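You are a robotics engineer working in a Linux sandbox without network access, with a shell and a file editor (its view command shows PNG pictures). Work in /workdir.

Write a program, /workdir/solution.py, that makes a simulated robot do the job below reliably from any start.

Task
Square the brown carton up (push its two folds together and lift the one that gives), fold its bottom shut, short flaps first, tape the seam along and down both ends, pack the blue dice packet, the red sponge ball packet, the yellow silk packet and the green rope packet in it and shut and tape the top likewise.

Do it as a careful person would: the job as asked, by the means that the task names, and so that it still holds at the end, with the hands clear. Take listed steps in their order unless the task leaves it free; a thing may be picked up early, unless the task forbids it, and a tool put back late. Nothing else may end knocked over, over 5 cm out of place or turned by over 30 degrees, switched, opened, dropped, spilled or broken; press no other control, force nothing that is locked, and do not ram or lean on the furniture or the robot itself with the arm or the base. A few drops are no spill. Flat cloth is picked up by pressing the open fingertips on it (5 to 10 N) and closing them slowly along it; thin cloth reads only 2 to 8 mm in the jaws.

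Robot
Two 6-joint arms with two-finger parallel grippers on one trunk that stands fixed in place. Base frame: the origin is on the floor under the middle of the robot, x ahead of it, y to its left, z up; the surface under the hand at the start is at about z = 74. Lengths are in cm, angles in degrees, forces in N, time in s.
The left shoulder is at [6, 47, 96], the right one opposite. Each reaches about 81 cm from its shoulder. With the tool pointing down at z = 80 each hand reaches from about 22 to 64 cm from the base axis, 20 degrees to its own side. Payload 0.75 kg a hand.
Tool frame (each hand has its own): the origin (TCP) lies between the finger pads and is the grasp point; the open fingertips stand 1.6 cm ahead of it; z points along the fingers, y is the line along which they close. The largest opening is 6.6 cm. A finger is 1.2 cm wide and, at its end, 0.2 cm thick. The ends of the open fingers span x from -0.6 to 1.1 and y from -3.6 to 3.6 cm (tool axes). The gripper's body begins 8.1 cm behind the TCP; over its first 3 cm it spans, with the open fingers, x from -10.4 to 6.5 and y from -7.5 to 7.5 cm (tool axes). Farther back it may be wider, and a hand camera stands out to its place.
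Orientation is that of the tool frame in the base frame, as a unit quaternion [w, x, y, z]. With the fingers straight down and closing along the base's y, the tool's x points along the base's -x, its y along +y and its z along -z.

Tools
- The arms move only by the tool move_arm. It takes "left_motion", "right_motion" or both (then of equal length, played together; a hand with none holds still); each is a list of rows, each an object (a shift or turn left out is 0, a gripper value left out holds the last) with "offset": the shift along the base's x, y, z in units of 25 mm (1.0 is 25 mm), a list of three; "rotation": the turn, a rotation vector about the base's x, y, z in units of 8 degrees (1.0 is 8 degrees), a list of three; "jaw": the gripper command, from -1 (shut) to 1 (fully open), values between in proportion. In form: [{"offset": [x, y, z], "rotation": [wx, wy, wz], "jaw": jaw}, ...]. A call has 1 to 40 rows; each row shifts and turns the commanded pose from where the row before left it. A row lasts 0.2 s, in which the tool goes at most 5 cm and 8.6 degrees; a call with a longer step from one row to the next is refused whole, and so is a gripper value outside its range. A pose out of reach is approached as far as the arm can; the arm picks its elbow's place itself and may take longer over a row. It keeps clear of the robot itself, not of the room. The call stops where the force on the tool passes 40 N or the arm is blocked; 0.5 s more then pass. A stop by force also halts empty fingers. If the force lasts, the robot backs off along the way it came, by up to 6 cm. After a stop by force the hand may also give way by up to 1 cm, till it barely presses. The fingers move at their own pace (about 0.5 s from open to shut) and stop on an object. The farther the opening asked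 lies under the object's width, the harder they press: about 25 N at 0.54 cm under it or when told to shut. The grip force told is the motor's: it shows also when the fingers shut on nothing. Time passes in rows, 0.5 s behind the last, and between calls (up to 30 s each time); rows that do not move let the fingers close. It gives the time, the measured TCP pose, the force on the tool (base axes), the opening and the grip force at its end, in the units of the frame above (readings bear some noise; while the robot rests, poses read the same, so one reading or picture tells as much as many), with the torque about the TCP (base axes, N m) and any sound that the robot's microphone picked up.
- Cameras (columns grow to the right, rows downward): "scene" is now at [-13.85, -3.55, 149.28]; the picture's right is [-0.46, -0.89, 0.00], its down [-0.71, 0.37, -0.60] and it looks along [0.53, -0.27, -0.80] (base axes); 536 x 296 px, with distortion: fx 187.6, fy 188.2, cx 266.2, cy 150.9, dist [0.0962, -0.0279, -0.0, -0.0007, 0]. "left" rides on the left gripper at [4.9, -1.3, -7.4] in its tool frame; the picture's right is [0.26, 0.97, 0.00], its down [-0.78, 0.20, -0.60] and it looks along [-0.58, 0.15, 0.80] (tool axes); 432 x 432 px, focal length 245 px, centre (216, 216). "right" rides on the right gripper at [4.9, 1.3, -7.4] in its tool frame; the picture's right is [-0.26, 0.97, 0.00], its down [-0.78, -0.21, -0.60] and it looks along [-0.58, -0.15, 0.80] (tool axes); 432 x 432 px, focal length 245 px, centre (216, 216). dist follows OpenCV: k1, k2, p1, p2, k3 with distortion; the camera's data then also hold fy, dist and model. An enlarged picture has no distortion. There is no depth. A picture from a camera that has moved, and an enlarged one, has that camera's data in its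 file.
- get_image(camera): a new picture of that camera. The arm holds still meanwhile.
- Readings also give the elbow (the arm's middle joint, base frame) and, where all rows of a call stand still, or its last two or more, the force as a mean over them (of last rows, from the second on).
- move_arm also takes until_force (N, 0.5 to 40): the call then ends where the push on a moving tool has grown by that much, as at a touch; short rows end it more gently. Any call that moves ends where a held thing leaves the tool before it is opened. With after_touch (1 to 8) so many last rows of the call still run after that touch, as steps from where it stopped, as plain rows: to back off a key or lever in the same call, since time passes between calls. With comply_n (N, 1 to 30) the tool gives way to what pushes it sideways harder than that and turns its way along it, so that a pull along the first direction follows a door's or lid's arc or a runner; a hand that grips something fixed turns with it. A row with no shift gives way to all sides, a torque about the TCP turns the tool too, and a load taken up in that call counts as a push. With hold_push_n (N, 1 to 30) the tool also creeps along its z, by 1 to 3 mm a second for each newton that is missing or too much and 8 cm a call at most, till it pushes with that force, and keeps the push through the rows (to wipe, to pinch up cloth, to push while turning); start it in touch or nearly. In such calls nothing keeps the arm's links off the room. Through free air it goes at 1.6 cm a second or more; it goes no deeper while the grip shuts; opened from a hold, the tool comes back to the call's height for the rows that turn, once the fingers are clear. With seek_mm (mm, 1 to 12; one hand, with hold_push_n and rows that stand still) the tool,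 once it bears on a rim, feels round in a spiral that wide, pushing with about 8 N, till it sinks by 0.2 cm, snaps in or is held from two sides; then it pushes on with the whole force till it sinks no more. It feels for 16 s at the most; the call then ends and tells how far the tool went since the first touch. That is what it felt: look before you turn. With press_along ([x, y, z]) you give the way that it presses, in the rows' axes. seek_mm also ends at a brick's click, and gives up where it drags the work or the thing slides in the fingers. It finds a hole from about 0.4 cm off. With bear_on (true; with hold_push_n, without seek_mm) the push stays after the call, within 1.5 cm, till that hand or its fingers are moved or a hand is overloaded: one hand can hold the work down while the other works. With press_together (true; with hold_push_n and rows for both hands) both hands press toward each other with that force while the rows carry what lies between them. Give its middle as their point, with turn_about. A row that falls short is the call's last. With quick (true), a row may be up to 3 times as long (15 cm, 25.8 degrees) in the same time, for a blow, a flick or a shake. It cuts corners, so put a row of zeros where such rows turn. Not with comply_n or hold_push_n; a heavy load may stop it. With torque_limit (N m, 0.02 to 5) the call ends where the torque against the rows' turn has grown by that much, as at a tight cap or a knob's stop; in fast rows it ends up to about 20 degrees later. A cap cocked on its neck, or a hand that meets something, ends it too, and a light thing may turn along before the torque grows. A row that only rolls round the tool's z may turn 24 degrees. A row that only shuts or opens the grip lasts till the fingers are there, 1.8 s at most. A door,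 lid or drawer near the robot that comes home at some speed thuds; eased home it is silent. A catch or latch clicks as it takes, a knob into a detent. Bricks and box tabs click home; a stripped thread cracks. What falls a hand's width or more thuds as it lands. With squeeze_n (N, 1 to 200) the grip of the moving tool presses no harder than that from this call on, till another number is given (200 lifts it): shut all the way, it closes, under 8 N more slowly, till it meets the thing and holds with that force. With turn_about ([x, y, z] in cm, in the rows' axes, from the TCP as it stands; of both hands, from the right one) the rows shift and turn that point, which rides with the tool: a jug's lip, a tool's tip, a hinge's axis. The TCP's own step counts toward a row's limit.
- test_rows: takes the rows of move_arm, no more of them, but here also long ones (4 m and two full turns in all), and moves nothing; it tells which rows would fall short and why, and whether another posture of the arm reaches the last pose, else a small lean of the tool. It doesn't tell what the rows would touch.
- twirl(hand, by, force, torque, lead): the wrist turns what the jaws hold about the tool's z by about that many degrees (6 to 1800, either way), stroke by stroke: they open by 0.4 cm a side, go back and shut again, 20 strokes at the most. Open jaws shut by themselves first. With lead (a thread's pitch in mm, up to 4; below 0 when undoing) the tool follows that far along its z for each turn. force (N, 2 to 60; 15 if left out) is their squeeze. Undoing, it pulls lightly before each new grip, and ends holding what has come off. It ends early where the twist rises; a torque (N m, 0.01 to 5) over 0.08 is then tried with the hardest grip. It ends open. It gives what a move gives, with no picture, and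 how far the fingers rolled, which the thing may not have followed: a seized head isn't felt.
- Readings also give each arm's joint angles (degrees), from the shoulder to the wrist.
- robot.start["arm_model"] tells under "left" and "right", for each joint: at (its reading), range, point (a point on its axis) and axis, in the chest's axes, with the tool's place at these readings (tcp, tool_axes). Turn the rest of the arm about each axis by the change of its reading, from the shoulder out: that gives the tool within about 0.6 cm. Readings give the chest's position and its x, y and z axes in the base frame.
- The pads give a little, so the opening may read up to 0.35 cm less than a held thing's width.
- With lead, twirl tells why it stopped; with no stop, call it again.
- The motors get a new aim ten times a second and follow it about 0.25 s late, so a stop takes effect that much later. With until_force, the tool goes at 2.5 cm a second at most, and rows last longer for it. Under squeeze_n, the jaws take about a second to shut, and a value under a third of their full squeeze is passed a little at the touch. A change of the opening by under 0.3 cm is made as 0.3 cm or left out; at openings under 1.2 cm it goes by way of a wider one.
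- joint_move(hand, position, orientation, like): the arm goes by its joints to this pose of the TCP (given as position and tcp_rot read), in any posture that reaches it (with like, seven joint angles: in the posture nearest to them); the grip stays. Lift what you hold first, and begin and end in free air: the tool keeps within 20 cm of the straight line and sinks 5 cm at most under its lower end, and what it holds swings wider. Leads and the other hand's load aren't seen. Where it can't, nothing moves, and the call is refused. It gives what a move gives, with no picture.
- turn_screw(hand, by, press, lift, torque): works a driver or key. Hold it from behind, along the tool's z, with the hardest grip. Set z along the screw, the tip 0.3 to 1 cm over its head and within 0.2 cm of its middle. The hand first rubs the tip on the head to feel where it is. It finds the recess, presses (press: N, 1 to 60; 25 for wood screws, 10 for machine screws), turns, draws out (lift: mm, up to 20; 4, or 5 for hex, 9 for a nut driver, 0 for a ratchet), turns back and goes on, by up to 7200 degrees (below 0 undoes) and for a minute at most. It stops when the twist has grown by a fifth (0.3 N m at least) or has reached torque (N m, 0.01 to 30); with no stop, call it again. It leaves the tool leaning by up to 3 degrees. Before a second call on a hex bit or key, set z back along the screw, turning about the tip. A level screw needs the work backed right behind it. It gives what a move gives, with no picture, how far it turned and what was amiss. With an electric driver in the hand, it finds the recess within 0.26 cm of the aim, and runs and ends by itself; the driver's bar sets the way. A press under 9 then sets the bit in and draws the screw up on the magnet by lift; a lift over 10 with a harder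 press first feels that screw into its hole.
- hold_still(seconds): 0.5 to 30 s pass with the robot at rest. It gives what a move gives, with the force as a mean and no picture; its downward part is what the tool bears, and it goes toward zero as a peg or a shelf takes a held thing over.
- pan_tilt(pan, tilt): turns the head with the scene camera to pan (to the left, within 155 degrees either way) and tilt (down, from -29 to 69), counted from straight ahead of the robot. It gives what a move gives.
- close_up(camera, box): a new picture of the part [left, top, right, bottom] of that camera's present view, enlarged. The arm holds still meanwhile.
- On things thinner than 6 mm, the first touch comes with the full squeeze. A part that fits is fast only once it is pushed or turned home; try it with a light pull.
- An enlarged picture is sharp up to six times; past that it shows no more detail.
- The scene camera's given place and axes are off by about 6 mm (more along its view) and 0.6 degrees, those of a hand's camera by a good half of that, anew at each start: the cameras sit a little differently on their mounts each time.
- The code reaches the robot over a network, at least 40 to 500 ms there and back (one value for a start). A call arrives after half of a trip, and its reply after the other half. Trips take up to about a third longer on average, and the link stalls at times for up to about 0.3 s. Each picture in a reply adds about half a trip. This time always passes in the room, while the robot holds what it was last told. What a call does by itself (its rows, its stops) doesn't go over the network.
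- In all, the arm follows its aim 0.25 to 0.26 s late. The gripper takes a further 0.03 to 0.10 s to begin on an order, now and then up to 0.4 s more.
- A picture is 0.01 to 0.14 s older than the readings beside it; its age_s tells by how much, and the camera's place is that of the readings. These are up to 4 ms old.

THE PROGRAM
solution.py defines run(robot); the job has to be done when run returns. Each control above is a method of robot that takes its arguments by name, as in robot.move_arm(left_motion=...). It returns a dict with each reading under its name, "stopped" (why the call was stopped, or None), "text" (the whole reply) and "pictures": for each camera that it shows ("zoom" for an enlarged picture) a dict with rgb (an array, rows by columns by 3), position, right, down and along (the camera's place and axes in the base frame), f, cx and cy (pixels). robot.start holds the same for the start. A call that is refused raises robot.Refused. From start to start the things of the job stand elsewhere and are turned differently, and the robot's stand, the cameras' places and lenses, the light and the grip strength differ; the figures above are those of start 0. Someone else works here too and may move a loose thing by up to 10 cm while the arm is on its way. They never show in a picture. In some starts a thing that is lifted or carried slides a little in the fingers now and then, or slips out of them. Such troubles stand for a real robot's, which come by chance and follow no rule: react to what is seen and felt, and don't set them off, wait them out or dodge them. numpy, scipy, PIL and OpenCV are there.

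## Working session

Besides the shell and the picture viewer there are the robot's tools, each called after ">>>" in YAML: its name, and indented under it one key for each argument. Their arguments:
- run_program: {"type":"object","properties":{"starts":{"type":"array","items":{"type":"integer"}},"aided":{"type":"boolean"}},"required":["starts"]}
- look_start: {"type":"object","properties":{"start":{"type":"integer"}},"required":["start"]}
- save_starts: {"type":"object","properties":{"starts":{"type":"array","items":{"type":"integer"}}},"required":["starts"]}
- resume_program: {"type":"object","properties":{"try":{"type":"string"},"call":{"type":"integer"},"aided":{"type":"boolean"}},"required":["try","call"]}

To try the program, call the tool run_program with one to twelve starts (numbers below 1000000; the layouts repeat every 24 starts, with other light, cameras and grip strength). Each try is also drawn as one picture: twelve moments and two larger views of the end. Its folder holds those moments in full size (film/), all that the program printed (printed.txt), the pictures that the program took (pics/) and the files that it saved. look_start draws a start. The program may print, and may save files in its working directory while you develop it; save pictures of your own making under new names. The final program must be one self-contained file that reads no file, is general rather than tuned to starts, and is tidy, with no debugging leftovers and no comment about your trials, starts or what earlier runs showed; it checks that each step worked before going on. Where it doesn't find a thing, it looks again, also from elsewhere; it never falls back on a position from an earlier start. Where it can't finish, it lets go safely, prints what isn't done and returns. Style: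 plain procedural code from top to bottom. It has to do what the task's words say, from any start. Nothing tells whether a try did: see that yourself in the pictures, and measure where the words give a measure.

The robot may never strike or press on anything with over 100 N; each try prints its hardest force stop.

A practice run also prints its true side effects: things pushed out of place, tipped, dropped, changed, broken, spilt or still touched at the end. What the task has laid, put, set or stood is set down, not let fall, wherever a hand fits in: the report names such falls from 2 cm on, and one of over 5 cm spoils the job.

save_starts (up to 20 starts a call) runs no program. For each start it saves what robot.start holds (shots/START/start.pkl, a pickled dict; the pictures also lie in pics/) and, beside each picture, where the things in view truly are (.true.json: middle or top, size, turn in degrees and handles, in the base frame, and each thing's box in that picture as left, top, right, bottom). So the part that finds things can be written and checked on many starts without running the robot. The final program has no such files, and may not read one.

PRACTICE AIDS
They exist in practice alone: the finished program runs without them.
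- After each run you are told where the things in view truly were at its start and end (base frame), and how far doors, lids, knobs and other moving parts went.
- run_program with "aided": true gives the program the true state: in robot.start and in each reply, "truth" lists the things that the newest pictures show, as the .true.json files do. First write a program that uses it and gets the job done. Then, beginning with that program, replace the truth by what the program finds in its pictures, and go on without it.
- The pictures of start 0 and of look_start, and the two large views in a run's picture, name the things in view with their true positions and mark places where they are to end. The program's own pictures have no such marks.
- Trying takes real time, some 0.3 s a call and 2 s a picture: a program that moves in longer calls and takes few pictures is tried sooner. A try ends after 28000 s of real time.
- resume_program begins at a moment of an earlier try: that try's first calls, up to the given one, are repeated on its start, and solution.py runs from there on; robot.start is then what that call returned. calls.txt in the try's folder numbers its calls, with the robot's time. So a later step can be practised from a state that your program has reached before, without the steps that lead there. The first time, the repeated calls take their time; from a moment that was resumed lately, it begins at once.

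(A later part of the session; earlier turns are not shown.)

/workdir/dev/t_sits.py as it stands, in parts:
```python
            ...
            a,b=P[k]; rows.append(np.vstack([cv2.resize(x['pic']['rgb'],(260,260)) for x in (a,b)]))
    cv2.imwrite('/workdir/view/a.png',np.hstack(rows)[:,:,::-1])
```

```bash
cd /workdir && cat src/80_pack.py src/90_run.py src/25_seebox.py
```

```text
# ---------------------------------------------------------------- packing

# The corner of the box that each packet goes to, along and across it. The two low ones share an end.
CORNERS = {'yellow': (1, 1), 'blue': (1, -1), 'red': (-1, 1), 'green': (-1, -1)}
BOX_FLOOR = TABLE + 0.75


def handover_place():
    """The spot beside the tray where the left hand sets packets down for the right one, and their heading there."""
    def cost(p):
        yaw = bearing(p - shoulder('left'))
        faults = [1.5 - clearance(S['tray'], p, yaw, (5.5, 4)), S['edge'] + 7 - p[0],
                  strain('left', p, tilted(heading(yaw), 30)) / 3,
                  strain('right', p - heading(yaw) * 2.3, tilted(heading(yaw), 8)) + 0.5]
        return np.maximum(faults, 0).sum() - 0.05 * p[1]

    p = min((vec(x, y, TABLE + 2.5) for x in range(30, 46) for y in range(-22, 1)), key=cost)
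    return level(p, TABLE), bearing(p - shoulder('left'))


def grip_height(name):
    """How far above a packet's middle the jaws take it."""
    height = PACKETS[name][2]
    return max(height - 0.9, 2.1) - height / 2


def floor_at(place):
    return TRAY_FLOOR if clearance([place], *S['tray place'], (10.5, 13.5)) < 0 else TABLE


def packet_near(h, name, place, yaw):
    """A packet as a hand's camera sees it near a place, or None."""
    cam = hand_view(h)
    place, yaw, _ = match(cam, packet_model(name), place, 4, yaw + np.arange(-30, 31, 6), 0.25)
    place, yaw, score = match(cam, packet_model(name), place, 1, yaw + np.arange(-5, 5.1, 1), 0.16)
    return (place, yaw) if score > 0.3 else None


def holds(h):
    return 1.8 < gap(h) < 5.4


def pick(h, name, found, grip, wary):
    """Looks at a packet from close by and takes it in the pose that grip gives. True if it is held.

    A wary hand gives up where its camera does not show the packet at its place.
    """
    def back(k, aside=0.0):
        p, R = grip(*found)
        return p + unit(Z - R[:, 2]) * k + R[:, 0] * aside, R, PACKETS[name][1] + 1.9 if wary else 6.6

    travel(**{h: [(level(back(9)[0], 97),) + back(9)[1:], back(9, 2.5 * (h == 'right'))]}, still=1)
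    seen = packet_near(h, name, *found)
    if seen and norm(seen[0] - found[0]) < 2.5:
        found = seen
    elif wary:
        return False
    follow(**{h: [back(k) for k in (7, 5.8, 4.8)]}, gain=0.8, step=1.2, still=1)
    seen = packet_near(h, name, *found)
    if wary and not (seen and abs((seen[0] - found[0]) @ back(0)[1][:, 1]) < 0.8 and norm(seen[0] - found[0]) < 2):
        return False
    follow(**{h: [back(k) for k in (3, 1.2, 0)]}, gain=0.8, step=1.2, still=1, lagging=True)
    DBG('down', at=found[0], half=14)
    jaws(h, 0, 4)
    if not holds(h):
        jaws(h, 6.6)
    return holds(h)


def lift(h):
    shift(**{h: Z * 3}, step=1)
    shift(**{h: Z * 7}, step=2)


def lower(h, goal, height):
    """Lowers a held packet from a height onto its place. False if it meets something before it is there."""
    if follow(**{h: [raised(goal, z) for z in (height, height - 1.5, 3, 1.5)]}, gain=0.8, step=1.2, still=1):
        shift(**{h: Z * (goal[0] - pose(h)[0])[2]}, step=0.4, until_force=14)
    DBG('set', at=goal[0], half=20)
    log('   lowered', pose(h)[0] - goal[0])
    return pose(h)[0][2] < goal[0][2] + 1.5


def release(h):
    jaws(h, gap(h) + 1.3)
    shift(**{h: -aim(h)[1][:, 2] * 4}, step=1)


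def tray_way():
    """The direction of the tray's length that leads away from the left shoulder."""
    middle, yaw = S['tray place']
    return heading(wrap(yaw + 90, 180, bearing(middle - shoulder('left'))))


def draw_near(name, place):
    """Hooks the left fingertips behind a packet at the far end of the tray and draws it past the tray's middle."""
    _, width, height = PACKETS[name]
    way = tray_way()
    goal = S['tray place'][0] - way * 5

    def hook(p, turn, tilt):
        spot = level(p + way * (width / 2 + 3), TRAY_FLOOR + max(1.5, height - 1.4))
        return tool_at(spot, tilted(heading(bearing(way) + turn), tilt), finger_front(0)) + (3.5,)

    turn, tilt = easiest('left', [(-2.5 * k, 42 + k) for k in range(12)], lambda option: [hook(place, *option)])
    travel(left=raised(hook(place, turn, tilt), 14))
    come_down(5, left=hook(place, turn, tilt), point=TIPS)
    DBG('hook', turn, tilt, at=place, half=16)
    follow(left=[hook(place + (goal - place) * t, turn * (1 - t), tilt) for t in np.linspace(0, 1, 9)[1:]],
           point=TIPS, gain=0.6, lagging=True, step=0.7)
    DBG('drawn', at=place, half=16)
    shift(left=Z * 4 + way * 2, step=1)
    park('left')


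def left_grip(name, option, place, yaw):
    """The left hand's pose at a packet. For reach it tilts, then twists, leans and keeps to the packet's near end."""
    tilt, twist, lean, back = option
    yaw = wrap(yaw, 180, bearing(place - shoulder('left')))
    side = np.sign(wrap(bearing(place - shoulder('left')) - yaw))
    d = heading(yaw + side * twist)
    return place + Z * grip_height(name) - heading(yaw) * back, rot(d, side * lean) @ tilted(d, tilt)


def fetch(name, found, wary):
    """Brings a packet to the handover spot with the left hand. True if it has left its place."""
    spot, spot_yaw = S['handover']

    def leaving(option):
        height = PACKETS[name][2] / 2 + grip_height(name)
        return spot + Z * height - heading(spot_yaw) * option[3], tilted(heading(spot_yaw), option[0])

    options = [(tilt, 0, 0, 0) for tilt in range(20, 37, 4)] + [(36, 0, 0, 1), (36, 0, 0, 2)]
    options += [(36 + 6 * k, 15 * k, 12 * k, 2) for k in np.linspace(0.1, 1, 10)]
    option = easiest('left', options, lambda o: [left_grip(name, o, *found), leaving(o)])
    DBG('fetch', option)
    held = pick('left', name, found, lambda *packet: left_grip(name, option, *packet), wary)
    if held:
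        lift('left')
        travel(left=raised(leaving(option), 9), step=3, turn=6)
        if holds('left'):
            lower('left', leaving(option), 7)
            release('left')
    park('left')
    return held


def right_grip(name, place, yaw):
    """The right hand's pose at a packet that points along yaw: off its middle, so that the hand fits into the box."""
    d = heading(yaw)
    return place + Z * grip_height(name) + d * (6.15 - PACKETS[name][0] / 2), tilted(d, -8)


def print_in_hand():
    """The right hand's picture without its light and shade, which leaves the print on a held packet."""
    light = colours(hand_view('right')['rgb'])['light']
    return cv2.GaussianBlur(light, (0, 0), 2) - cv2.GaussianBlur(light, (0, 0), 8)


def still_sits(taken):
    """Whether a held packet's print lies within about 7 mm of where it was when it was taken."""
    fit = cv2.matchTemplate(print_in_hand()[:250, 80:290], taken[60:190, 140:230], cv2.TM_CCOEFF_NORMED)
    off = vec(*np.unravel_index(fit.argmax(), fit.shape)) - 60
    log('   sits', round(float(fit.max()), 2), off)
    return fit.max() > 0.4 and norm(off) < 22


def shows_in_box(name):
    """Whether the right hand's camera, held over the box, shows a packet's colour on the box's floor."""
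    cam = hand_view('right')
    floor = plan_view(cam, colours(cam['rgb'])[name + ' packet'], level(S['box']['rim'], BOX_FLOOR + 2.5), (14, 21), 0.5)
    log('   in box', name, floor.sum() / 4)
    return floor.sum() / 4 > 8


def put_in(name, found, wary):
    """Takes a packet with the right hand and sets it down in its corner of the box.

    One that has slid in the jaws would not fit there, so it goes back to be taken anew.
    """
    rim, u, w = box_axes()
    along, across = CORNERS[name]
    goal = (level(rim + u * along * 3.8 + w * across * 3, BOX_FLOOR + PACKETS[name][2] / 2 + grip_height(name) + 0.6),
            rot(u, across * 14) @ tilted(-along * u, -8))
    if pick('right', name, found, lambda place, yaw: right_grip(name, place, wrap(yaw, 180, found[1])), wary):
        source, taken = pose('right'), print_in_hand()
        lift('right')
        shift(right=Z * (99 - aim('right')[0][2]), step=2)
        travel(right=[raised(goal, 21), raised(goal, 16)], step=3, turn=6)
        placed = holds('right') and (not wary or still_sits(taken)) and lower('right', goal, 11)
        if placed:
            release('right')
        shift(right=Z * (goal[0][2] + 21 - aim('right')[0][2]), step=2)
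        if not placed and holds('right'):
            travel(right=[(level(source[0], 99), source[1]), raised(source, 9)], step=3, turn=6)
            lower('right', source, 7)
            release('right')
        else:
            jaws('right', 6.6)
            if shows_in_box(name):
                S['packed'].add(name)
    park('right')


def look_for_packet(name, place):
    """Finds a packet near a place, or else anywhere on the table."""
    found = find_packet(name, place, 11, floor_at(place)) or insist(
        f'the {name} packet', find_packet, name, vec(44, -5, 0), (26, 38), TABLE)
    if floor_at(found[0]) != floor_at(place):
        found = find_packet(name, found[0], 3, floor_at(found[0])) or found
    return found


def pack_one(name):
    """Takes a packet from wherever it lies now one step nearer to the box, till it is inside."""
    place, spot, stays = S['packets'][name][0], S['handover'][0], 0
    for attempt in range(12):
        last = place
        place, yaw = look_for_packet(name, place)
        stays = stays + 1 if attempt and norm(place - last) < 1 else 0
        yaw = min((yaw, yaw + 180), key=lambda a: cramp(*right_grip(name, place, a)))
        on_table, handy = floor_at(place) == TABLE, cramp(*right_grip(name, place, yaw)) < 2.2
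        far = (strain('left', *left_grip(name, (28, 0, 0, 0), place, yaw)) > 0
               and (place - S['tray place'][0]) @ tray_way() > 2)
        if clearance([place], S['box']['rim'], S['box']['yaw'], BOX_HALF) < 0:
            S['packed'].add(name)
        elif on_table and 3 < norm((place - spot) * FLAT) < 13 and stays % 2 == handy:
            drag(place + Z * PACKETS[name][2] / 2, spot)
        elif on_table and handy:
            see_box()
            put_in(name, (place, yaw), stays < 4)
        elif not on_table and far and len(S['packed']) == 3 and stays < 2:
            draw_near(name, place)
        elif fetch(name, (place, yaw), stays < 2):
            place = spot
        if name in S['packed']:
            return
    raise Trouble(f'I cannot get the {name} packet into the box')


def pack():
    S['handover'] = handover_place()
    move_box(vec(42, S['handover'][0][1] - 21.5, 0), ACROSS, 3)
    S['packets'] = {name: look_for_packet(name, place) for name, (place, _) in S['packets'].items()}
    for name in sorted(PACKETS, key=lambda n: S['packets'][n][0] @ tray_way()):
        pack_one(name)
    see_box()


# ---------------------------------------------------------------- the job

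def begin(robot):
    S.update(robot=robot, reply=robot.start, lens=np.zeros(6), offsets={h: np.zeros(6) for h in HANDS}, busy=set(),
             crept=set(), bearing={}, packed=set())
    S['aim'], S['hand looks'] = {h: reading(h) for h in HANDS}, False
    park(*HANDS)
    call('pan_tilt', pan=-15, tilt=48)
    S['scene'] = call('get_image', camera='scene')['pictures']['scene']


def shut_flaps():
    fold_short_flaps()
    tuck_short_flaps()
    fold_long_flaps()


def let_go():
    """Lays down what the hands hold and takes them clear."""
    if 'right' in S['busy']:
        with suppress(Dropped):
            shift(right=Z * (108 - pose('right')[0][2]), step=1.5)
            put_gun_back()
    relax(*HANDS)
    for h in HANDS:
        jaws(h, 6.6, squeeze_n=200)
    park(*HANDS)
    S['busy'].clear()


def run(robot):
    steps = [('finding the things', (calibrate, survey, make_room)),
             ('squaring the carton up', (square_up, stand_up)),
             ('folding its bottom shut', (shut_flaps,)),
             ('taping its bottom', (tape_seam,)),
             ('packing it', (turn_over, spread_long_flaps, pack)),
             ('folding its top shut', (shut_flaps,)),
             ('taping its top', (tape_seam,))]
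    begin(robot)
    try:
        while steps:
            for action in steps[0][1]:
                action()
            steps.pop(0)
    except (Trouble, robot.Refused) as trouble:
        print(f'Stopped, as {trouble}. Not done:', ', '.join(what for what, _ in steps))
        with suppress(Trouble, robot.Refused):
            let_go()
    try:
        if 'gun home' in S:
            slide_gun(*S['gun home'])
    except (Trouble, robot.Refused) as trouble:
        print(f'The tape gun is not back at its place, as {trouble}.')


# ---------------------------------------------------------------- finding the box

# The box is known by the middle of its rim, the heading of its length, the skew of its short walls and
# how far its four upper flaps are folded in: far short, near short, left long, right long.
RIM_UPSIDE_DOWN = TABLE + 17.6
RIM_UPRIGHT = TABLE + 10.3
SLANTS = 16


def line_maps(rgb):
    """For each slant of a line in the picture, how plainly an edge of that slant runs through each pixel."""
    maps = colours(rgb)
    layers = np.dstack([maps['light'], 2 * maps['r'], 2 * maps['b']])
    y, x = np.mgrid[-10:11, -10:11]
    steps = []
    for a in np.arange(SLANTS) * 180 / SLANTS:
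        along, across = x * cosd(a) + y * sind(a), y * cosd(a) - x * sind(a)
        kernel = across * np.exp(-(along / 4.5) ** 2 / 2 - (across / 0.9) ** 2 / 2)
        steps.append(np.linalg.norm(cv2.filter2D(layers, -1, kernel / np.abs(kernel).sum()), axis=2))
    steps = np.array(steps)
    plain = steps ** 2 / (steps ** 2 + (3 * np.median(steps)) ** 2)
    clear = 1 - cv2.dilate(cv2.medianBlur(maps['robot'], 5), np.ones((7, 7)))
    return (plain - 0.6 * ndimage.gaussian_filter(plain, (0, 7, 7)) - 0.1) * clear


def panels(box):
    """The middles and the two half sides of the four walls and the four upper flaps."""
    u, w = heading(box['yaw']), heading(box['yaw'] + 90)
    rim, up, depth = box['rim'], Z, box['rim'][2] - TABLE
    if box['lying']:
        rim, up, w, depth = level(rim - w * 5.05, TABLE + 0.2 + 7.65 * cosd(box['skew'])), -w, Z, 17.5
    v = w * cosd(box['skew']) + u * sind(box['skew'])
    out = u * cosd(box['skew']) - w * sind(box['skew'])
    hinges = rim + np.array([u * 11.2, u * -11.2, v * 7.65, v * -7.65])
    halves = np.array([v * 7.65] * 2 + [u * 11.2] * 2)
    flaps = 3.7 * (np.outer(cosd(box['flaps']), up) - sind(box['flaps'])[:, None] * [out, -out, w, -w])
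    if box['strip']:
        flaps[2:] *= 0.71
    return (np.vstack([hinges - up * depth / 2, hinges + flaps - np.outer((0.35, 0.35, 0, 0), up)]),
            np.vstack([halves, halves * 0.975]), np.vstack([[up * depth / 2] * 4, flaps]))


def box_edges(cam, box):
    """Points along the edges of the box that a camera sees, their slant in the picture and their weight."""
    middles, a, b = panels(box)
    t = np.linspace(-0.9, 0.9, 10)[:, None, None]
    points = np.array([middles + a + b * t, middles - a + b * t, middles + b + a * t, middles - b + a * t])
    steps = np.diff(project(cam, points[:, [0, -1]]), axis=1) / 9
    weights = np.ones((4, 10, 8)) * np.linalg.norm(steps, axis=-1)
    weights[:2, :, :4] *= 0.5
    weights[2, :, :4] *= np.minimum(1, 0.1 + np.abs(box['flaps']) / 45)
    weights[3, :, 4:] = 0
    weights[..., 4:6] *= min(box['flaps'][2:]) < 75
    slants = np.round(np.arctan2(steps[..., 1], steps[..., 0]) * SLANTS / np.pi).astype(int) % SLANTS
    rays, normals = points.reshape(-1, 3) - cam['place'], np.cross(a, b)
    reach = ((middles - cam['place']) * normals).sum(1) / (rays @ normals.T + 1e-9)
    hidden = reach < 0.997
    for side in (a, b):
        hidden &= np.abs(reach * (rays @ side.T) - ((middles - cam['place']) * side).sum(1)) < (side ** 2).sum(1)
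    shown = ~hidden.any(1) & (weights.ravel() > 0)
    return points.reshape(-1, 3)[shown], np.repeat(slants, 10, axis=1).ravel()[shown], weights.ravel()[shown]


def fit_box(cam, expected, reach, turn, bent):
    """The box that explains a picture best within a reach and a turn of the expected one, and how well.

    bent lists the flaps that may stand far from their expected angle.
    """
    sharp = line_maps(cam['rgb'])
    soft = ndimage.gaussian_filter(sharp, (0, 1.6, 1.6))
    scale = 100 * cam['f'] / norm(expected['rim'] - cam['place'])
    shut = min(expected['flaps'][2:]) > 75
    doubt = vec(6, 6, 20, 3 if expected['taped'] else 15, *[25 if k in bent else 4 for k in range(4)])

    def changed(x):
        return dict(expected, rim=expected['rim'] + level(x, 0), yaw=expected['yaw'] + x[2],
                    skew=expected['skew'] + x[3], flaps=expected['flaps'] + x[4:] * [not shut, not shut, 1, 1])

    def score(x, lines=soft):
        points, slants, weights = box_edges(cam, changed(x))
        uv = project(cam, points)
        fit = ndimage.map_coordinates(lines, [slants, uv[:, 1], uv[:, 0]], order=1) @ weights
        return fit / scale - 0.02 * np.log1p((x / doubt) ** 2).sum()

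    shifts = block(np.arange(-reach, reach + 0.1, 0.6), np.arange(-reach, reach + 0.1, 0.5), (0,))
    rough = []
    for yaw in np.arange(-turn, turn + 1, 3):
        for skew in [0] if expected['taped'] or shut else range(-12, 45 if expected['lying'] or turn > 15 else 29, 4):
            x = vec(0, 0, yaw, skew - expected['skew'], 0, 0, 0, 0)
            points, slants, weights = box_edges(cam, changed(x))
            uv = np.clip(np.round(project(cam, points + shifts[:, None])).astype(int), 0, np.array(soft.shape[:0:-1]) - 1)
            x[:2] = shifts[(soft[slants, uv[..., 1], uv[..., 0]] @ weights).argmax(), :2]
            rough.append(x)
    fits = []
    for x in sorted(rough, key=score)[-5:]:
        for k in range(4, 8):
            angles = np.arange(-100 if k - 4 in bent else -60, 121, 4) - expected['flaps'][k - 4]
            x = max((np.r_[x[:k], a, x[k + 1:]] for a in [0, *angles]), key=score)
        x, _ = climb(score, x, vec(0.5, 0.5, 2, 3, 4, 4, 4, 4), 2)
        fits.append(climb(lambda x: score(x, sharp), x, vec(0.25, 0.25, 1, 1.5, 3, 3, 3, 3), 3))
    x, fit = max(fits, key=lambda f: f[1])
    return changed(x), fit


def find_box(box, bent=(), turns=(15, 9, 9)):
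    """The box as the scene camera shows it, if it is in about the given state; else None."""
    for turn in turns:
        cam = look_at(level(box['rim'], box['rim'][2] - 3), 22)
        found, fit = fit_box(cam, box, 10 if turn > 9 else 3, turn, bent)
        if norm(found['rim'] - box['rim']) < 5 and abs(found['yaw'] - box['yaw']) < turn - 2:
            break
        box = dict(box, rim=found['rim'], yaw=found['yaw'])
    wide_open = max(box['flaps'][2:]) < 25 and not box['lying']
    least = 0.22 if S['busy'] else 0.33 if min(box['flaps'][2:]) > 75 else 0.69 if wide_open else 0.5
    return dict(found, fit=fit) if fit > least else None


def likeliest_box(*states):
    """The box in the first of some states if that fits plainly, or else in the one that fits best."""
    found = []
    for state in states:
        found += filter(None, [find_box(state)])
        if found and found[0]['fit'] > 0.7:
            break
    return max(found, key=lambda box: box['fit'], default=None)


def see_box(*bent):
    """Measures the standing box, some of whose flaps have been bent since it was last seen.

    If it is not where it was left, it is looked for all over the work place, also with these flaps still up.
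    """
    box = S['box']
    unbent = vec(*[0 if k in bent else angle for k, angle in enumerate(box['flaps'])])

    def guesses():
        yield find_box(box, bent)
        for place in (box['rim'], (38, -31), (38, -11), (50, -21)):
            fits = [find_box(dict(box, rim=level(place, box['rim'][2]), yaw=-48, flaps=flaps), bent, (90, 9, 9))
                    for flaps in ([box['flaps'], unbent] if bent else [unbent])]
            yield max(filter(None, fits), key=lambda found: found['fit'], default=None)

    S['box'] = insist('the box as it should stand now', lambda: next(filter(None, guesses()), None))
```

```bash
cd /workdir && cat src/10_base.py
```

```text
from contextlib import suppress

import cv2
import numpy as np
from scipy import ndimage
from scipy.optimize import least_squares
from scipy.spatial.transform import Rotation

# Lengths are in cm and angles in degrees, in the base frame.
TABLE = 74.0
HANDS = ('left', 'right')
SIDE = {'left': 1, 'right': -1}
Z = np.array([0.0, 0.0, 1.0])
FLAT = np.array([1.0, 1.0, 0.0])
TIPS = np.array([0.35, 0.0, 1.6])

# What is known about this run: readings, aims, calibration and where things are.
S = {}


class Trouble(Exception):
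    """A step that did not work and that trying again did not mend."""


# ---------------------------------------------------------------- geometry

def vec(*a):
    return np.array(a, float)


def sind(a):
    return np.sin(np.radians(a))


def cosd(a):
    return np.cos(np.radians(a))


def norm(v):
    return float(np.linalg.norm(v))


def unit(v):
    return np.asarray(v, float) / norm(v)


def wrap(a, period=360, middle=0):
    return (a - middle + period / 2) % period - period / 2 + middle


def heading(a):
    return vec(cosd(a), sind(a), 0)


def bearing(v):
    return float(np.degrees(np.arctan2(v[1], v[0])))


def level(p, z):
    return vec(p[0], p[1], z)


def turned(v):
    """The matrix of a rotation vector."""
    return Rotation.from_rotvec(np.radians(v)).as_matrix()


def rot(axis, a):
    return turned(unit(axis) * a)


def rotvec(R):
    return np.degrees(Rotation.from_matrix(R).as_rotvec())


def tilted(d, tilt, roll=0):
    """Tool axes with the fingers leaning from straight down toward the level direction d."""
    y = np.cross(Z, d)
    z = d * sind(tilt) - Z * cosd(tilt)
    return np.column_stack([np.cross(y, z), y, z]) @ rot(Z, roll)


def pointing(z, x):
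    """Tool axes with the fingers along z and the tool's x as near to x as can be."""
    x = unit(x - z * (x @ z))
    return np.column_stack([x, np.cross(z, x), z])


def finger_back(s):
    """The point s cm up the fingers' edge on the side of the camera's mount, in tool axes."""
    return vec(-0.14 - 0.35 * s, 0, 1.6 - 0.94 * s)


def finger_front(s):
    """The same on the side of the hand's camera."""
    return vec(0.85 + 0.19 * s, 0, 1.6 - 0.98 * s)


def tool_at(place, R, point=TIPS):
    """The pose that puts a point of the tool, by default the fingertips, at a place."""
    return place - R @ np.asarray(point, float), R


# ---------------------------------------------------------------- the arms

def shoulder(h):
    return vec(6, 47 * SIDE[h], 96)


def forward(h, q):
    """The tool's pose at six joint angles."""
    y = vec(0, 1, 0)
    upper = turned(Z * q[0]) @ turned(y * q[1])
    fore = upper @ turned(y * q[2])
    R = fore @ turned(Z * q[3]) @ turned(y * q[4]) @ turned(Z * q[5])
    return shoulder(h) + upper @ vec(5.96, 0, 30) + fore[:, 2] * 30 + R[:, 2] * 19.97, R


def stretch(h, p, R):
    """How far the wrist lies from the shoulder; the arm is straight at about 60."""
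    return norm(p - R[:, 2] * 19.97 - shoulder(h))


def inverse(h, p, R):
    """The joint angles for a pose, with the wrist bent the way it is now."""
    w = p - R[:, 2] * 19.97 - shoulder(h)
    upper, fore, crook = np.hypot(5.96, 30), 30.0, np.arctan2(5.96, 30)
    d = min(norm(w), upper + fore - 1e-6)
    q0 = np.arctan2(w[1], w[0])
    q1 = np.arctan2(np.hypot(w[0], w[1]), w[2]) - crook
    q1 -= np.arccos((upper ** 2 + d * d - fore ** 2) / (2 * upper * d))
    q2 = np.arccos((d * d - upper ** 2 - fore ** 2) / (2 * upper * fore)) + crook
    M = Rotation.from_euler('ZY', [q0, q1 + q2]).as_matrix().T @ R
    q = np.degrees([q0, q1, q2, np.arctan2(M[1, 2], M[0, 2]),
                    np.arccos(np.clip(M[2, 2], -1, 1)), np.arctan2(M[2, 1], -M[2, 0])])
    if S['reply'][h + '_joint angles'][5] < 0:
        q[3:] = wrap(q[3] + 180), -q[4], wrap(q[5] + 180)
    return q


def corrected(h, p, R, sign):
    """Takes a pose as read to the true one (sign 1) or back (sign -1)."""
    q = inverse(h, p, R)
    p0, R0 = forward(h, q)
    p1, R1 = forward(h, q + sign * S['offsets'][h])
    return p + p1 - p0, R1 @ R0.T @ R


def strain(h, p, R):
    """Above 0 where a pose comes close to the end of the arm's reach or of a joint."""
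    q, d = inverse(h, p, R), stretch(h, p, R)
    return max(d - 57, 25 - d, (q[1] - 64) / 2.5, (abs(q[3]) - 160) / 3, (q[4] - 115) / 3, (abs(q[5]) - 165) / 3)


def easiest(h, options, poses):
    """The first option whose poses lie well within a hand's reach, or else the one nearest to that."""
    return min(options, key=lambda option: max(0, *[strain(h, *w[:2]) for w in poses(option)]))


def in_reach(h, p, R):
    out = p - R[:, 2] * 19.97 - shoulder(h)
    return p - unit(out) * max(0, norm(out) - 59.5), R


def call(name, **args):
    reply = getattr(S['robot'], name)(**args)
    if 'left_position' in reply:
        S['reply'] = reply
    return reply


def reading(h):
    w, x, y, z = S['reply'][h + '_tcp_rot']
    return np.array(S['reply'][h + '_position'], float), Rotation.from_quat([x, y, z, w]).as_matrix()


def pose(h):
    return corrected(h, *reading(h), 1)


def aim(h):
    return corrected(h, *S['aim'][h], 1)


def gap(h):
    return S['reply'][h + '_finger_gap']


def force(h):
    return vec(*S['reply'][h + '_wrist_force'])


def move(left=None, right=None, step=3.0, turn=7.0, still=0, **options):
    """Runs each hand through its waypoints (place, axes[, opening]). False if it was stopped."""
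    ways = {h: [w] if isinstance(w, tuple) else list(w) for h, w in zip(HANDS, (left, right)) if w}
    rows = {h: [] for h in ways}
    at = {h: S['aim'][h] for h in ways}
    for k in range(max(map(len, ways.values()))):
        points = {h: w[min(k, len(w) - 1)] for h, w in ways.items()}
        to = {h: in_reach(h, *corrected(h, w[0], w[1], -1)) for h, w in points.items()}
        legs = {h: (to[h][0] - at[h][0], rotvec(to[h][1] @ at[h][1].T)) for h in ways}
        n = int(np.ceil(max(max(norm(d) / step, norm(w) / turn, 0.5) for d, w in legs.values())))
        for h, (d, w) in legs.items():
            row = {'offset': (d / n / 2.5).tolist(), 'rotation': (w / n / 8).tolist()}
            if len(points[h]) > 2:
                row['jaw'] = float(np.clip(points[h][2] / 3.3 - 1, -1, 1))
            rows[h] += [row] * n
        at = to
    rows = {h: r + [{'offset': [0, 0, 0]}] * still for h, r in rows.items()}
    for first in range(0, len(rows[next(iter(rows))]), 40):
        reply = call('move_arm', **{h + '_motion': r[first:first + 40] for h, r in rows.items()}, **options)
        short = [h for h in ways if reply['stopped'] or h + ' hand out of reach' in reply['text']]
        if short:
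            break
    for h in ways:
        S['aim'][h] = reading(h) if h in short else at[h]
    if 'hold_push_n' in options:
        S['crept'] |= set(ways)
    for h in set(S['bearing']) - set(ways) if reply['stopped'] else ():
        bear_down(h, S['bearing'][h])
    return not short


def shift(left=None, right=None, **options):
    shifts = {h: d for h, d in zip(HANDS, (left, right)) if d is not None}
    return move(**{h: (aim(h)[0] + d, aim(h)[1]) for h, d in shifts.items()}, **options)


def jaws(h, opening, still=3, **options):
    return move(**{h: aim(h) + (opening,)}, still=still, **options)


def between(h, a, b, t):
    """The pose part of the way from a to b, with the wrist's roll kept inside its range."""
    p = a[0] + (b[0] - a[0]) * t
    axis = np.cross(a[1][:, 2], b[1][:, 2])
    angle = np.degrees(np.arctan2(norm(axis), a[1][:, 2] @ b[1][:, 2]))
    R = rot(axis, angle * t) @ a[1] if angle > 0.01 else a[1]
    roll = inverse(h, *a[:2])[5] * (1 - t) + inverse(h, *b[:2])[5] * t
    return p, R @ rot(Z, roll - inverse(h, p, R)[5])


def travel(left=None, right=None, step=4.0, turn=8.0, **options):
    """Like move, for long ways through free air."""
    ways = {}
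    for h, way in zip(HANDS, (left, right)):
        if way:
            ways[h], a = [], aim(h)
            for b in [way] if isinstance(way, tuple) else way:
                ways[h] += [between(h, a, b, t) + b[2:] for t in np.linspace(0, 1, 7)[1:]]
                a = b
    return move(**ways, step=step, turn=turn, **options)


def follow(left=None, right=None, point=(0, 0, 0), mask=1, gain=0.7, cap=4.0, lagging=False, stops=0, **options):
    """Takes waypoints one call at a time, and adds to each what a point of the tool has lagged so far.

    In an outstretched arm friction alone can stop a call, so some stops may be allowed for.
    """
    ways = {h: w for h, w in zip(HANDS, (left, right)) if w}
    lag = {h: (aim(h)[0] - pose(h)[0]) * lagging for h in ways}
    for points in zip(*ways.values()):
        if not move(**{h: (w[0] + lag[h],) + w[1:] for h, w in zip(ways, points)}, **options):
            stops -= 1
            if stops < 0:
                return False
            continue
        for h, w in zip(ways, points):
            p, R = pose(h)
            lag[h] = lag[h] + gain * mask * (w[0] - p + (w[1] - R) @ point)
            lag[h] *= min(1, cap / max(norm(lag[h]), 1e-6))
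    return True


def come_down(height=4.0, point=(0, 0, 0), **goals):
    """Lowers hands onto their poses from above, all in one direction so that friction stays the same."""
    ways = {h: [(g[0] + Z * height * k,) + g[1:] for k in (1, 0.5, 0.15, 0)] for h, g in goals.items()}
    return follow(**ways, point=point, gain=0.8, step=1.2, still=1)


def raised(goal, height):
    return (goal[0] + Z * height,) + goal[1:]


def relax(*hands):
    """Takes the push out of hands that bear on something."""
    move(**{h: pose(h) for h in hands}, step=1)


def bear_down(h, push):
    """Has a hand that rests on something press it down, and keep pressing while the other one works.

    A stop of the other hand ends that push, so move renews it.
    """
    move(**{h: aim(h)}, hold_push_n=push, press_along=[0, 0, -1], bear_on=True, still=20)
    S['bearing'][h] = push


def let_up(h):
    S['bearing'].pop(h, None)
    shift(**{h: Z * 7}, step=1)
    reset_aim(h)


def touch_down(h, depth, push):
    """Lowers a hand till it meets something. Friction can stop it early, so it has to stop twice in one place."""
    goal, last = raised(aim(h), -depth), None
    for _ in range(7):
        if move(**{h: goal}, step=0.4, until_force=push):
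            return False
        if last is not None and norm(pose(h)[0] - last) < 0.15:
            break
        last = pose(h)[0]
    return True


def parked(h):
    return vec(27, 50 * SIDE[h], 104), tilted(heading(0), 0), 6.6


def reset_aim(h):
    """Sets a hand's aim anew in free air, as pressing with a set force shifts it by an unknown way."""
    if h in S['crept']:
        p, R = S['aim'][h]
        x, y, z, w = Rotation.from_matrix(R).as_quat().tolist()
        with suppress(S['robot'].Refused):
            call('joint_move', hand=h, position=p.tolist(), orientation=[w, x, y, z],
                 like=list(S['reply'][h + '_joint angles']))
            S['crept'].remove(h)


def park(*hands):
    """Takes empty hands up and out of the camera's view."""
    up = {h: Z * (103 - pose(h)[0][2]) for h in hands if pose(h)[0][2] < 100}
    if up:
        shift(**up)
    if hands:
        travel(**{h: parked(h) for h in hands})
    for h in hands:
        reset_aim(h)


# ---------------------------------------------------------------- the cameras

def camera(picture, error):
    """A scene picture's camera with its error of place and turn taken out."""
    axes = np.column_stack([picture['right'], picture['down'], picture['along']])
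    return dict(picture, place=picture['position'] + error[:3], axes=turned(error[3:]) @ axes)


def project(cam, points):
    d = (np.asarray(points, float) - cam['place']) @ cam['axes']
    xy = d[..., :2] / d[..., 2:]
    if 'dist' in cam:
        r2 = (xy ** 2).sum(-1, keepdims=True)
        xy = xy * (1 + cam['dist'][0] * r2 + cam['dist'][1] * r2 ** 2)
    return xy * vec(cam['f'], cam.get('fy', cam['f'])) + vec(cam['cx'], cam['cy'])


def look_at(place, half):
    """An enlarged scene picture that shows about half cm above and below a place, unless a hand is to look."""
    if S['hand looks']:
        return look_from_above(S['box']['rim'] + vec(20, 0, 0) if half > 25 and 'box' in S else place)
    cam = camera(S['scene'], S['lens'])
    rows, columns = cam['rgb'].shape[:2]
    r = half * cam['f'] / norm(place - cam['place']) * vec(columns / rows, 1)
    middle = np.clip(project(cam, place), r, vec(columns, rows) - r)
    box = [int(round(v)) for v in (*(middle - r), *(middle + r))]
    return camera(call('close_up', camera='scene', box=box)['pictures']['zoom'], S['lens'])


def hand_view(h):
    """A picture from a hand's camera, placed by where that hand truly is."""
    picture = call('get_image', camera=h)['pictures'][h]
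    (p, R), (q, Q) = reading(h), pose(h)
    axes = np.column_stack([picture['right'], picture['down'], picture['along']])
    return dict(picture, place=q + Q @ R.T @ (picture['position'] - p), axes=Q @ R.T @ axes)


def look_from_above(place):
    """A picture of a place from the nearest free hand. Of the whole table, only the part behind the box needs one."""
    h = min(HANDS, key=lambda h: (h in S['busy'], norm(place - shoulder(h))))
    d = unit((place - shoulder(h)) * FLAT)
    travel(**{h: (level(place - d * 6, 106), tilted(d, 0), 6.6)}, still=2)
    return hand_view(h)
```

```bash
cd /workdir && head -5 runs/168_start1077/calls.txt | cut -c1-200; wc -l runs/168_start1077/calls.txt; ls runs/168_start1077/pics | wc -l; ls runs/168_start1077/pics | tr '\n' ' ' | sed 's/\.json//g' | cut -c1-3000; cat dev/tl.py; cat go.sh mk.sh final.sh
```

```text
1 3.0 s move_arm
2 4.5 s pan_tilt
3 4.7 s get_image
4 8.2 s move_arm
5 9.7 s move_arm
947 runs/168_start1077/calls.txt
320
000_left 000_left.png 000_right 000_right.png 000_scene 000_scene.png 003_scene 003_scene.png 007_zoom 007_zoom.png 011_zoom 011_zoom.png 015_zoom 015_zoom.png 019_zoom 019_zoom.png 023_zoom 023_zoom.png 027_zoom 027_zoom.png 030_zoom 030_zoom.png 034_zoom 034_zoom.png 040_zoom 040_zoom.png 044_zoom 044_zoom.png 048_zoom 048_zoom.png 052_zoom 052_zoom.png 056_zoom 056_zoom.png 059_zoom 059_zoom.png 063_zoom 063_zoom.png 067_zoom 067_zoom.png 071_zoom 071_zoom.png 072_zoom 072_zoom.png 073_zoom 073_zoom.png 074_zoom 074_zoom.png 075_zoom 075_zoom.png 076_zoom 076_zoom.png 077_zoom 077_zoom.png 078_zoom 078_zoom.png 079_zoom 079_zoom.png 080_zoom 080_zoom.png 082_zoom 082_zoom.png 083_zoom 083_zoom.png 084_zoom 084_zoom.png 085_zoom 085_zoom.png 1009_zoom 1009_zoom.png 1010_zoom 1010_zoom.png 104_zoom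 104_zoom.png 105_zoom 105_zoom.png 106_zoom 106_zoom.png 107_zoom 107_zoom.png 154_zoom 154_zoom.png 171_zoom 171_zoom.png 191_zoom 191_zoom.png 212_zoom 212_zoom.png 234_zoom 234_zoom.png 254_zoom 254_zoom.png 284_zoom 284_zoom.png 319_zoom 319_zoom.png 320_zoom 320_zoom.png 321_zoom 321_zoom.png 323_zoom 323_zoom.png 324_zoom 324_zoom.png 328_right 328_right.png 334_zoom 334_zoom.png 341_zoom 341_zoom.png 345_zoom 345_zoom.png 372_zoom 372_zoom.png 397_zoom 397_zoom.png 426_zoom 426_zoom.png 427_zoom 427_zoom.png 429_right 429_right.png 432_zoom 432_zoom.png 444_zoom 444_zoom.png 445_zoom 445_zoom.png 446_zoom 446_zoom.png 450_right 450_right.png 456_zoom 456_zoom.png 461_zoom 461_zoom.png 465_zoom 465_zoom.png 469_zoom 469_zoom.png 509_zoom 509_zoom.png 510_zoom 510_zoom.png 549_zoom 549_zoom.png 550_zoom 550_zoom.png 569_zoom 569_zoom.png 589_zoom 589_zoom.png 590_zoom 590_zoom.png 591_zoom 591_zoom.png 592_zoom 592_zoom.png 593_zoom 593_zoom.png 594_zoom 594_zoom.png 595_zoom 595_zoom.png 596_zoom 596_zoom.png 597_zoom 597_zoom.png 598_zoom 598_zoom.png 599_zoom 599_zoom.png 601_left 601_left.png 605_left 605_left.png 623_zoom 623_zoom.png 624_zoom 624_zoom.png 625_zoom 625_zoom.png 627_right 627_right.png 631_right 631_right.png 636_right 636_right.png 641_right 641_right.png 657_zoom 657_zoom.png 658_zoom 658_zoom.png 659_zoom 659_zoom.png 661_right 661_right.png 665_right 665_right.png 670_right 670_right.png 676_right 676_right.png 691_zoom 691_zoom.png 692_zoom 692_zoom.png 693_zoom 693_zoom.png 695_right 695_right.png 699_right 699_right.png 704_right 704_right.png 709_right 709_right.png 725_zoom 725_zoom.png 726_zoom 726_zoom.png 727_zoom 727_zoom.png 729_right 729_right.png 733_right 733_right.png 738_right 738_right.png 743_right 743_right.png 759_zoom 759_zoom.png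 760_zoom 760_zoom.png 761_zoom 761_zoom.png 763_right 763_right.png 767_right 767_right.png 772_right 772_right.png 792_zoom 792_zoom.png 793_zoom 793_zoom.png 794_zoom 794_zoom.png 796_right 796_right.png 800_right 800_right.png 805_right 805_right.png 825_zoom 825_zoom.png 826_zoom 826_zoom.png 827_zoom 827_zoom.png 829_right 829_right.png 833_right 833_right.png 838_right 
import sys
exec(open('/workdir/dev/off.py').read())
# usage: tl.py run first last cols [scale]
R=[r for r in recs(sys.argv[1]) if int(sys.argv[2])<=r['n']<=int(sys.argv[3])]
ims=[]
for r in R:
    im=r['pic']['rgb'].copy(); text(im,f"{r['dir']} {r['n']} {r['by'][1] if len(r['by'])>1 else ''} {r['by'][2] if len(r['by'])>2 else ''}"); ims.append(im)
tile(ims,int(sys.argv[4]),scale=float(sys.argv[5]) if len(sys.argv)>5 else 1)
print(len(ims), ims[0].shape)
#!/bin/bash
# usage: go.sh STOP "dict(stage=level)"
cd /workdir; (cat dev/f4.py; echo "STOP='$1'; DBGS=${2:-{\}}; RENAME={'end':'${3:-end}'}"; cat dev/drv.py) > dev/_cur.py; ./mk.sh dev/_cur.py
#!/bin/bash
cd /workdir; cat src/*.py dev/hooks.py "$@" > solution.py; (cd /tmp && python3 -c "exec(open('/workdir/solution.py').read())") && echo built
#!/bin/bash
cd /workdir; cat src/*.py | grep -v '^\s*\(DBG\|DBG_ROLL\|DBG_FLIP\|log\)(' > solution.py
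python3 - <<'P'
import ast,collections,builtins
src=open('/workdir/solution.py').read(); t=ast.parse(src); exec(src,g:={})
used=collections.Counter(n.id for n in ast.walk(t) if isinstance(n,ast.Name) and isinstance(n.ctx,ast.Load))
print('unused globals',[k for k in g if not used[k] and k not in('run','__builtins__','__doc__')])
for f in t.body:
    if isinstance(f,ast.FunctionDef):
        st={n.id for n in ast.walk(f) if isinstance(n,ast.Name) and isinstance(n.ctx,ast.Store)}|{a.arg for n in ast.walk(f) if isinstance(n,ast.arguments) for a in n.args+n.kwonlyargs+[x for x in(n.vararg,n.kwarg) if x]}|{n.name for n in ast.walk(f) if isinstance(n,(ast.FunctionDef,ast.ExceptHandler)) and n is not f and n.name}
        ld={n.id for n in ast.walk(f) if isinstance(n,ast.Name) and isinstance(n.ctx,ast.Load)}
        if st-ld-{'_'}: print('unused in',f.name,st-ld-{'_'})
        if ld-st-set(g)-set(dir(builtins)): print('UNDEFINED in',f.name,ld-st-set(g)-set(dir(builtins)))
print(len(src.splitlines()),'lines; longest',max(map(len,src.splitlines())))
P
```

```bash
cd /workdir && cat > dev/tp.py <<'E'
import sys,cv2,numpy as np,glob
# usage: tp.py rundir cols n1 n2 ...
d=sys.argv[1]; cols=int(sys.argv[2]); ims=[]
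for n in sys.argv[3:]:
    f=glob.glob(f'/workdir/runs/{d}/pics/{int(n):03d}_*.png')[0]
    im=cv2.imread(f); h=296*1.0/im.shape[0]; im=cv2.resize(im,None,fx=h,fy=h); c=np.zeros((296,536,3),np.uint8); c[:im.shape[0],:min(536,im.shape[1])]=im[:296,:536]
    cv2.putText(c,n,(5,18),0,0.6,(0,255,255),2); ims.append(c)
while len(ims)%cols: ims.append(np.zeros_like(ims[0]))
cv2.imwrite('/workdir/view/a.png',np.vstack([np.hstack(ims[i:i+cols]) for i in range(0,len(ims),cols)]))
E
python3 dev/tp.py 168_start1077 3 510 549 550 569 589 590 591 592 593; sed -n 545,592p runs/168_start1077/calls.txt | tr '\n' ';'
```

```text
545 1021.2 s close_up;546 1021.5 s close_up;547 1026.4 s move_arm;548 1026.6 s get_image;549 1028.0 s move_arm;550 1029.1 s move_arm;551 1030.2 s move_arm;552 1030.4 s get_image;553 1031.8 s move_arm;554 1033.1 s move_arm;555 1034.4 s move_arm;556 1036.3 s move_arm;557 1037.7 s move_arm;558 1039.2 s move_arm;559 1042.3 s move_arm;560 1043.5 s move_arm;561 1044.6 s move_arm;562 1045.8 s move_arm;563 1047.1 s move_arm;564 1048.6 s move_arm;565 1050.2 s move_arm;566 1051.7 s move_arm;567 1054.2 s move_arm;568 1058.5 s move_arm;569 1058.7 s close_up;570 1059.0 s close_up;571 1059.2 s close_up;572 1068.0 s move_arm;573 1068.2 s get_image;574 1069.8 s move_arm;575 1070.9 s move_arm;576 1071.9 s move_arm;577 1072.1 s get_image;578 1073.5 s move_arm;579 1074.8 s move_arm;580 1076.0 s move_arm;581 1077.9 s move_arm;582 1078.0 s get_image;583 1079.7 s move_arm;584 1081.2 s move_arm;585 1083.3 s move_arm;586 1087.6 s move_arm;587 1087.7 s get_image;588 1089.7 s move_arm;589 1091.0 s move_arm;590 1093.0 s move_arm;591 1095.2 s move_arm;592 1099.6 s move_arm;
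```

View /workdir/view/a.png

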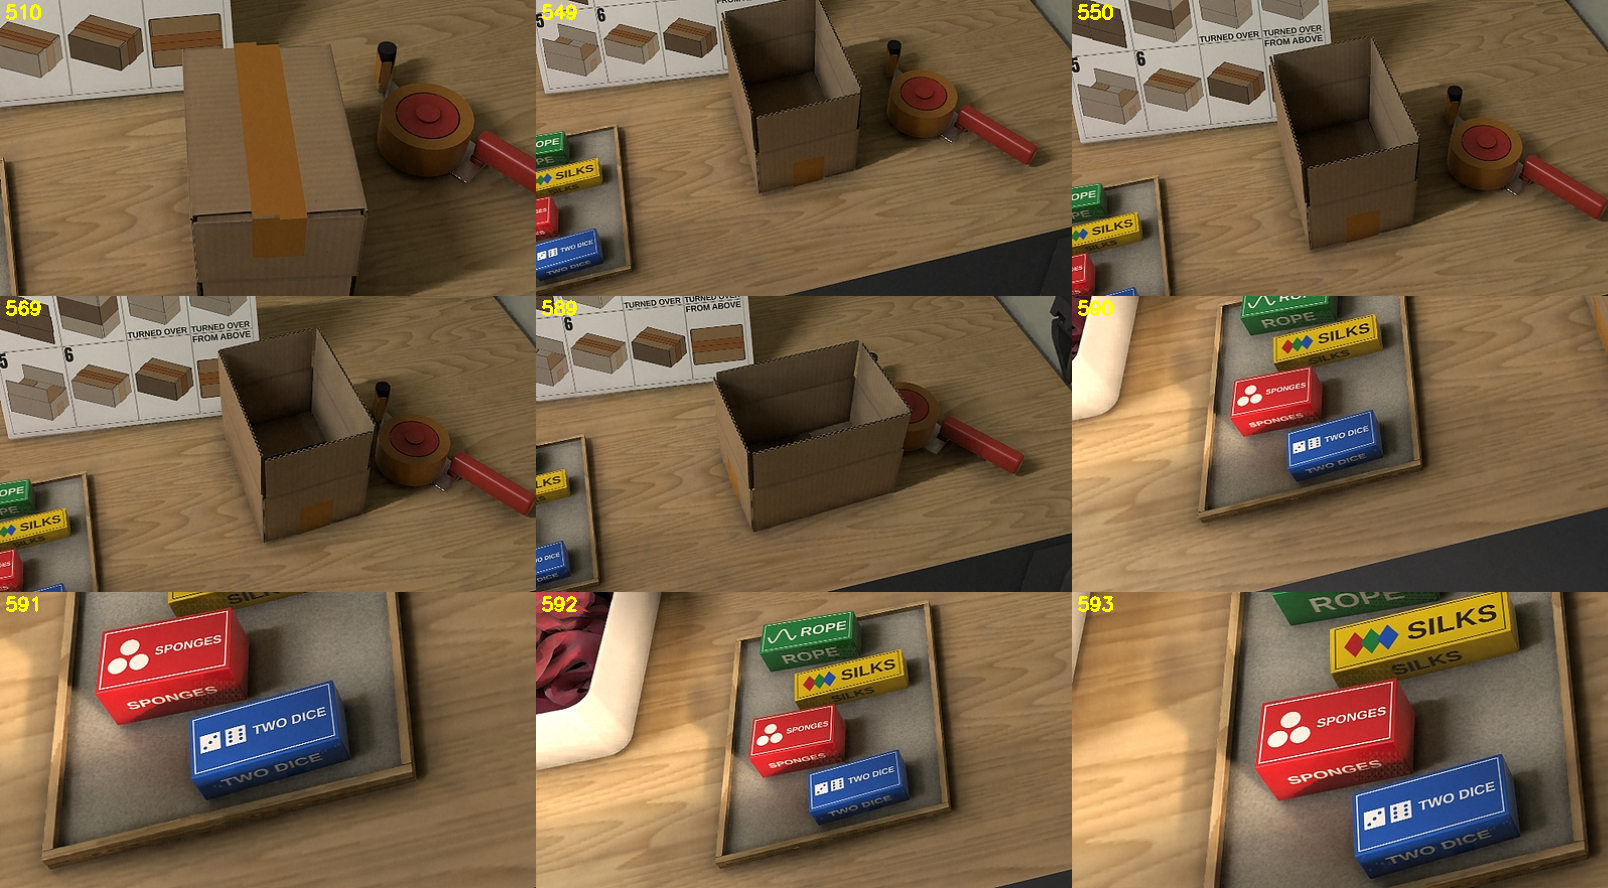

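```bash
cd /workdir && ls runs/168_start1000/film; cat > dev/ends.py <<'E'
import sys,cv2,numpy as np,glob,os
# last zoom picture of each try that shows the box
ims=[]
for d in sorted(glob.glob(f'/workdir/runs/{sys.argv[1]}_start*')):
    f=sorted(glob.glob(d+'/film/*.png'))
    im=cv2.imread(f[int(sys.argv[2])]); h,w=im.shape[:2]
    c=im[int(h*0.22):int(h*0.82),int(w*0.18):int(w*0.82)]; c=cv2.resize(c,(480,252),interpolation=cv2.INTER_CUBIC)
    c=np.clip(c*1.35,0,255).astype(np.uint8)
    cv2.putText(c,os.path.basename(d),(5,18),0,0.6,(0,255,255),2); ims.append(c)
while len(ims)%3: ims.append(np.zeros_like(ims[0]))
cv2.imwrite('/workdir/view/a.png',np.vstack([np.hstack(ims[i:i+3]) for i in range(0,len(ims),3)]))
E
python3 dev/ends.py 168 11; grep -h "spread\|flare" -A3 runs/160_start9[0-2]/log.txt | cut -c1-220 | head -30
```

```text
00_0s.png
01_44s.png
02_96s.png
03_153s.png
04_279s.png
05_460s.png
06_721s.png
07_890s.png
08_1095s.png
09_1353s.png
10_1697s.png
11_2056s.png
[543] #### ck flare t=980.0
[561] box [ 42.9 -15.6  84.3] -8 fit 0.97 err [ 0.2 -0.1] 0 skew 2/2 [ -2   1 -27 -25] [ -2   0 -27 -26]
[561] #### ck pack t=1008.9
[581] box [ 42.  -21.6  84.3] -86 fit 0.95 err [-0. -0.] 0 skew 2/3 [ -1  -1 -31 -20] [  0  -1 -26 -20]
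--
[547] #### ck flare t=986.6
[565] box [ 40.  -14.4  84.3] -6 fit 1.13 err [ 0.3 -0.2] -1 skew -1/-1 [ -3   1 -30 -29] [  0   0 -30 -29]
[565] #### ck pack t=1014.3
[585] box [ 42.1 -29.7  84.3] -87 fit 0.95 err [ 0.1 -0.2] -1 skew -0/-0 [  0  -1 -33 -24] [  0   0 -28 -22]
```

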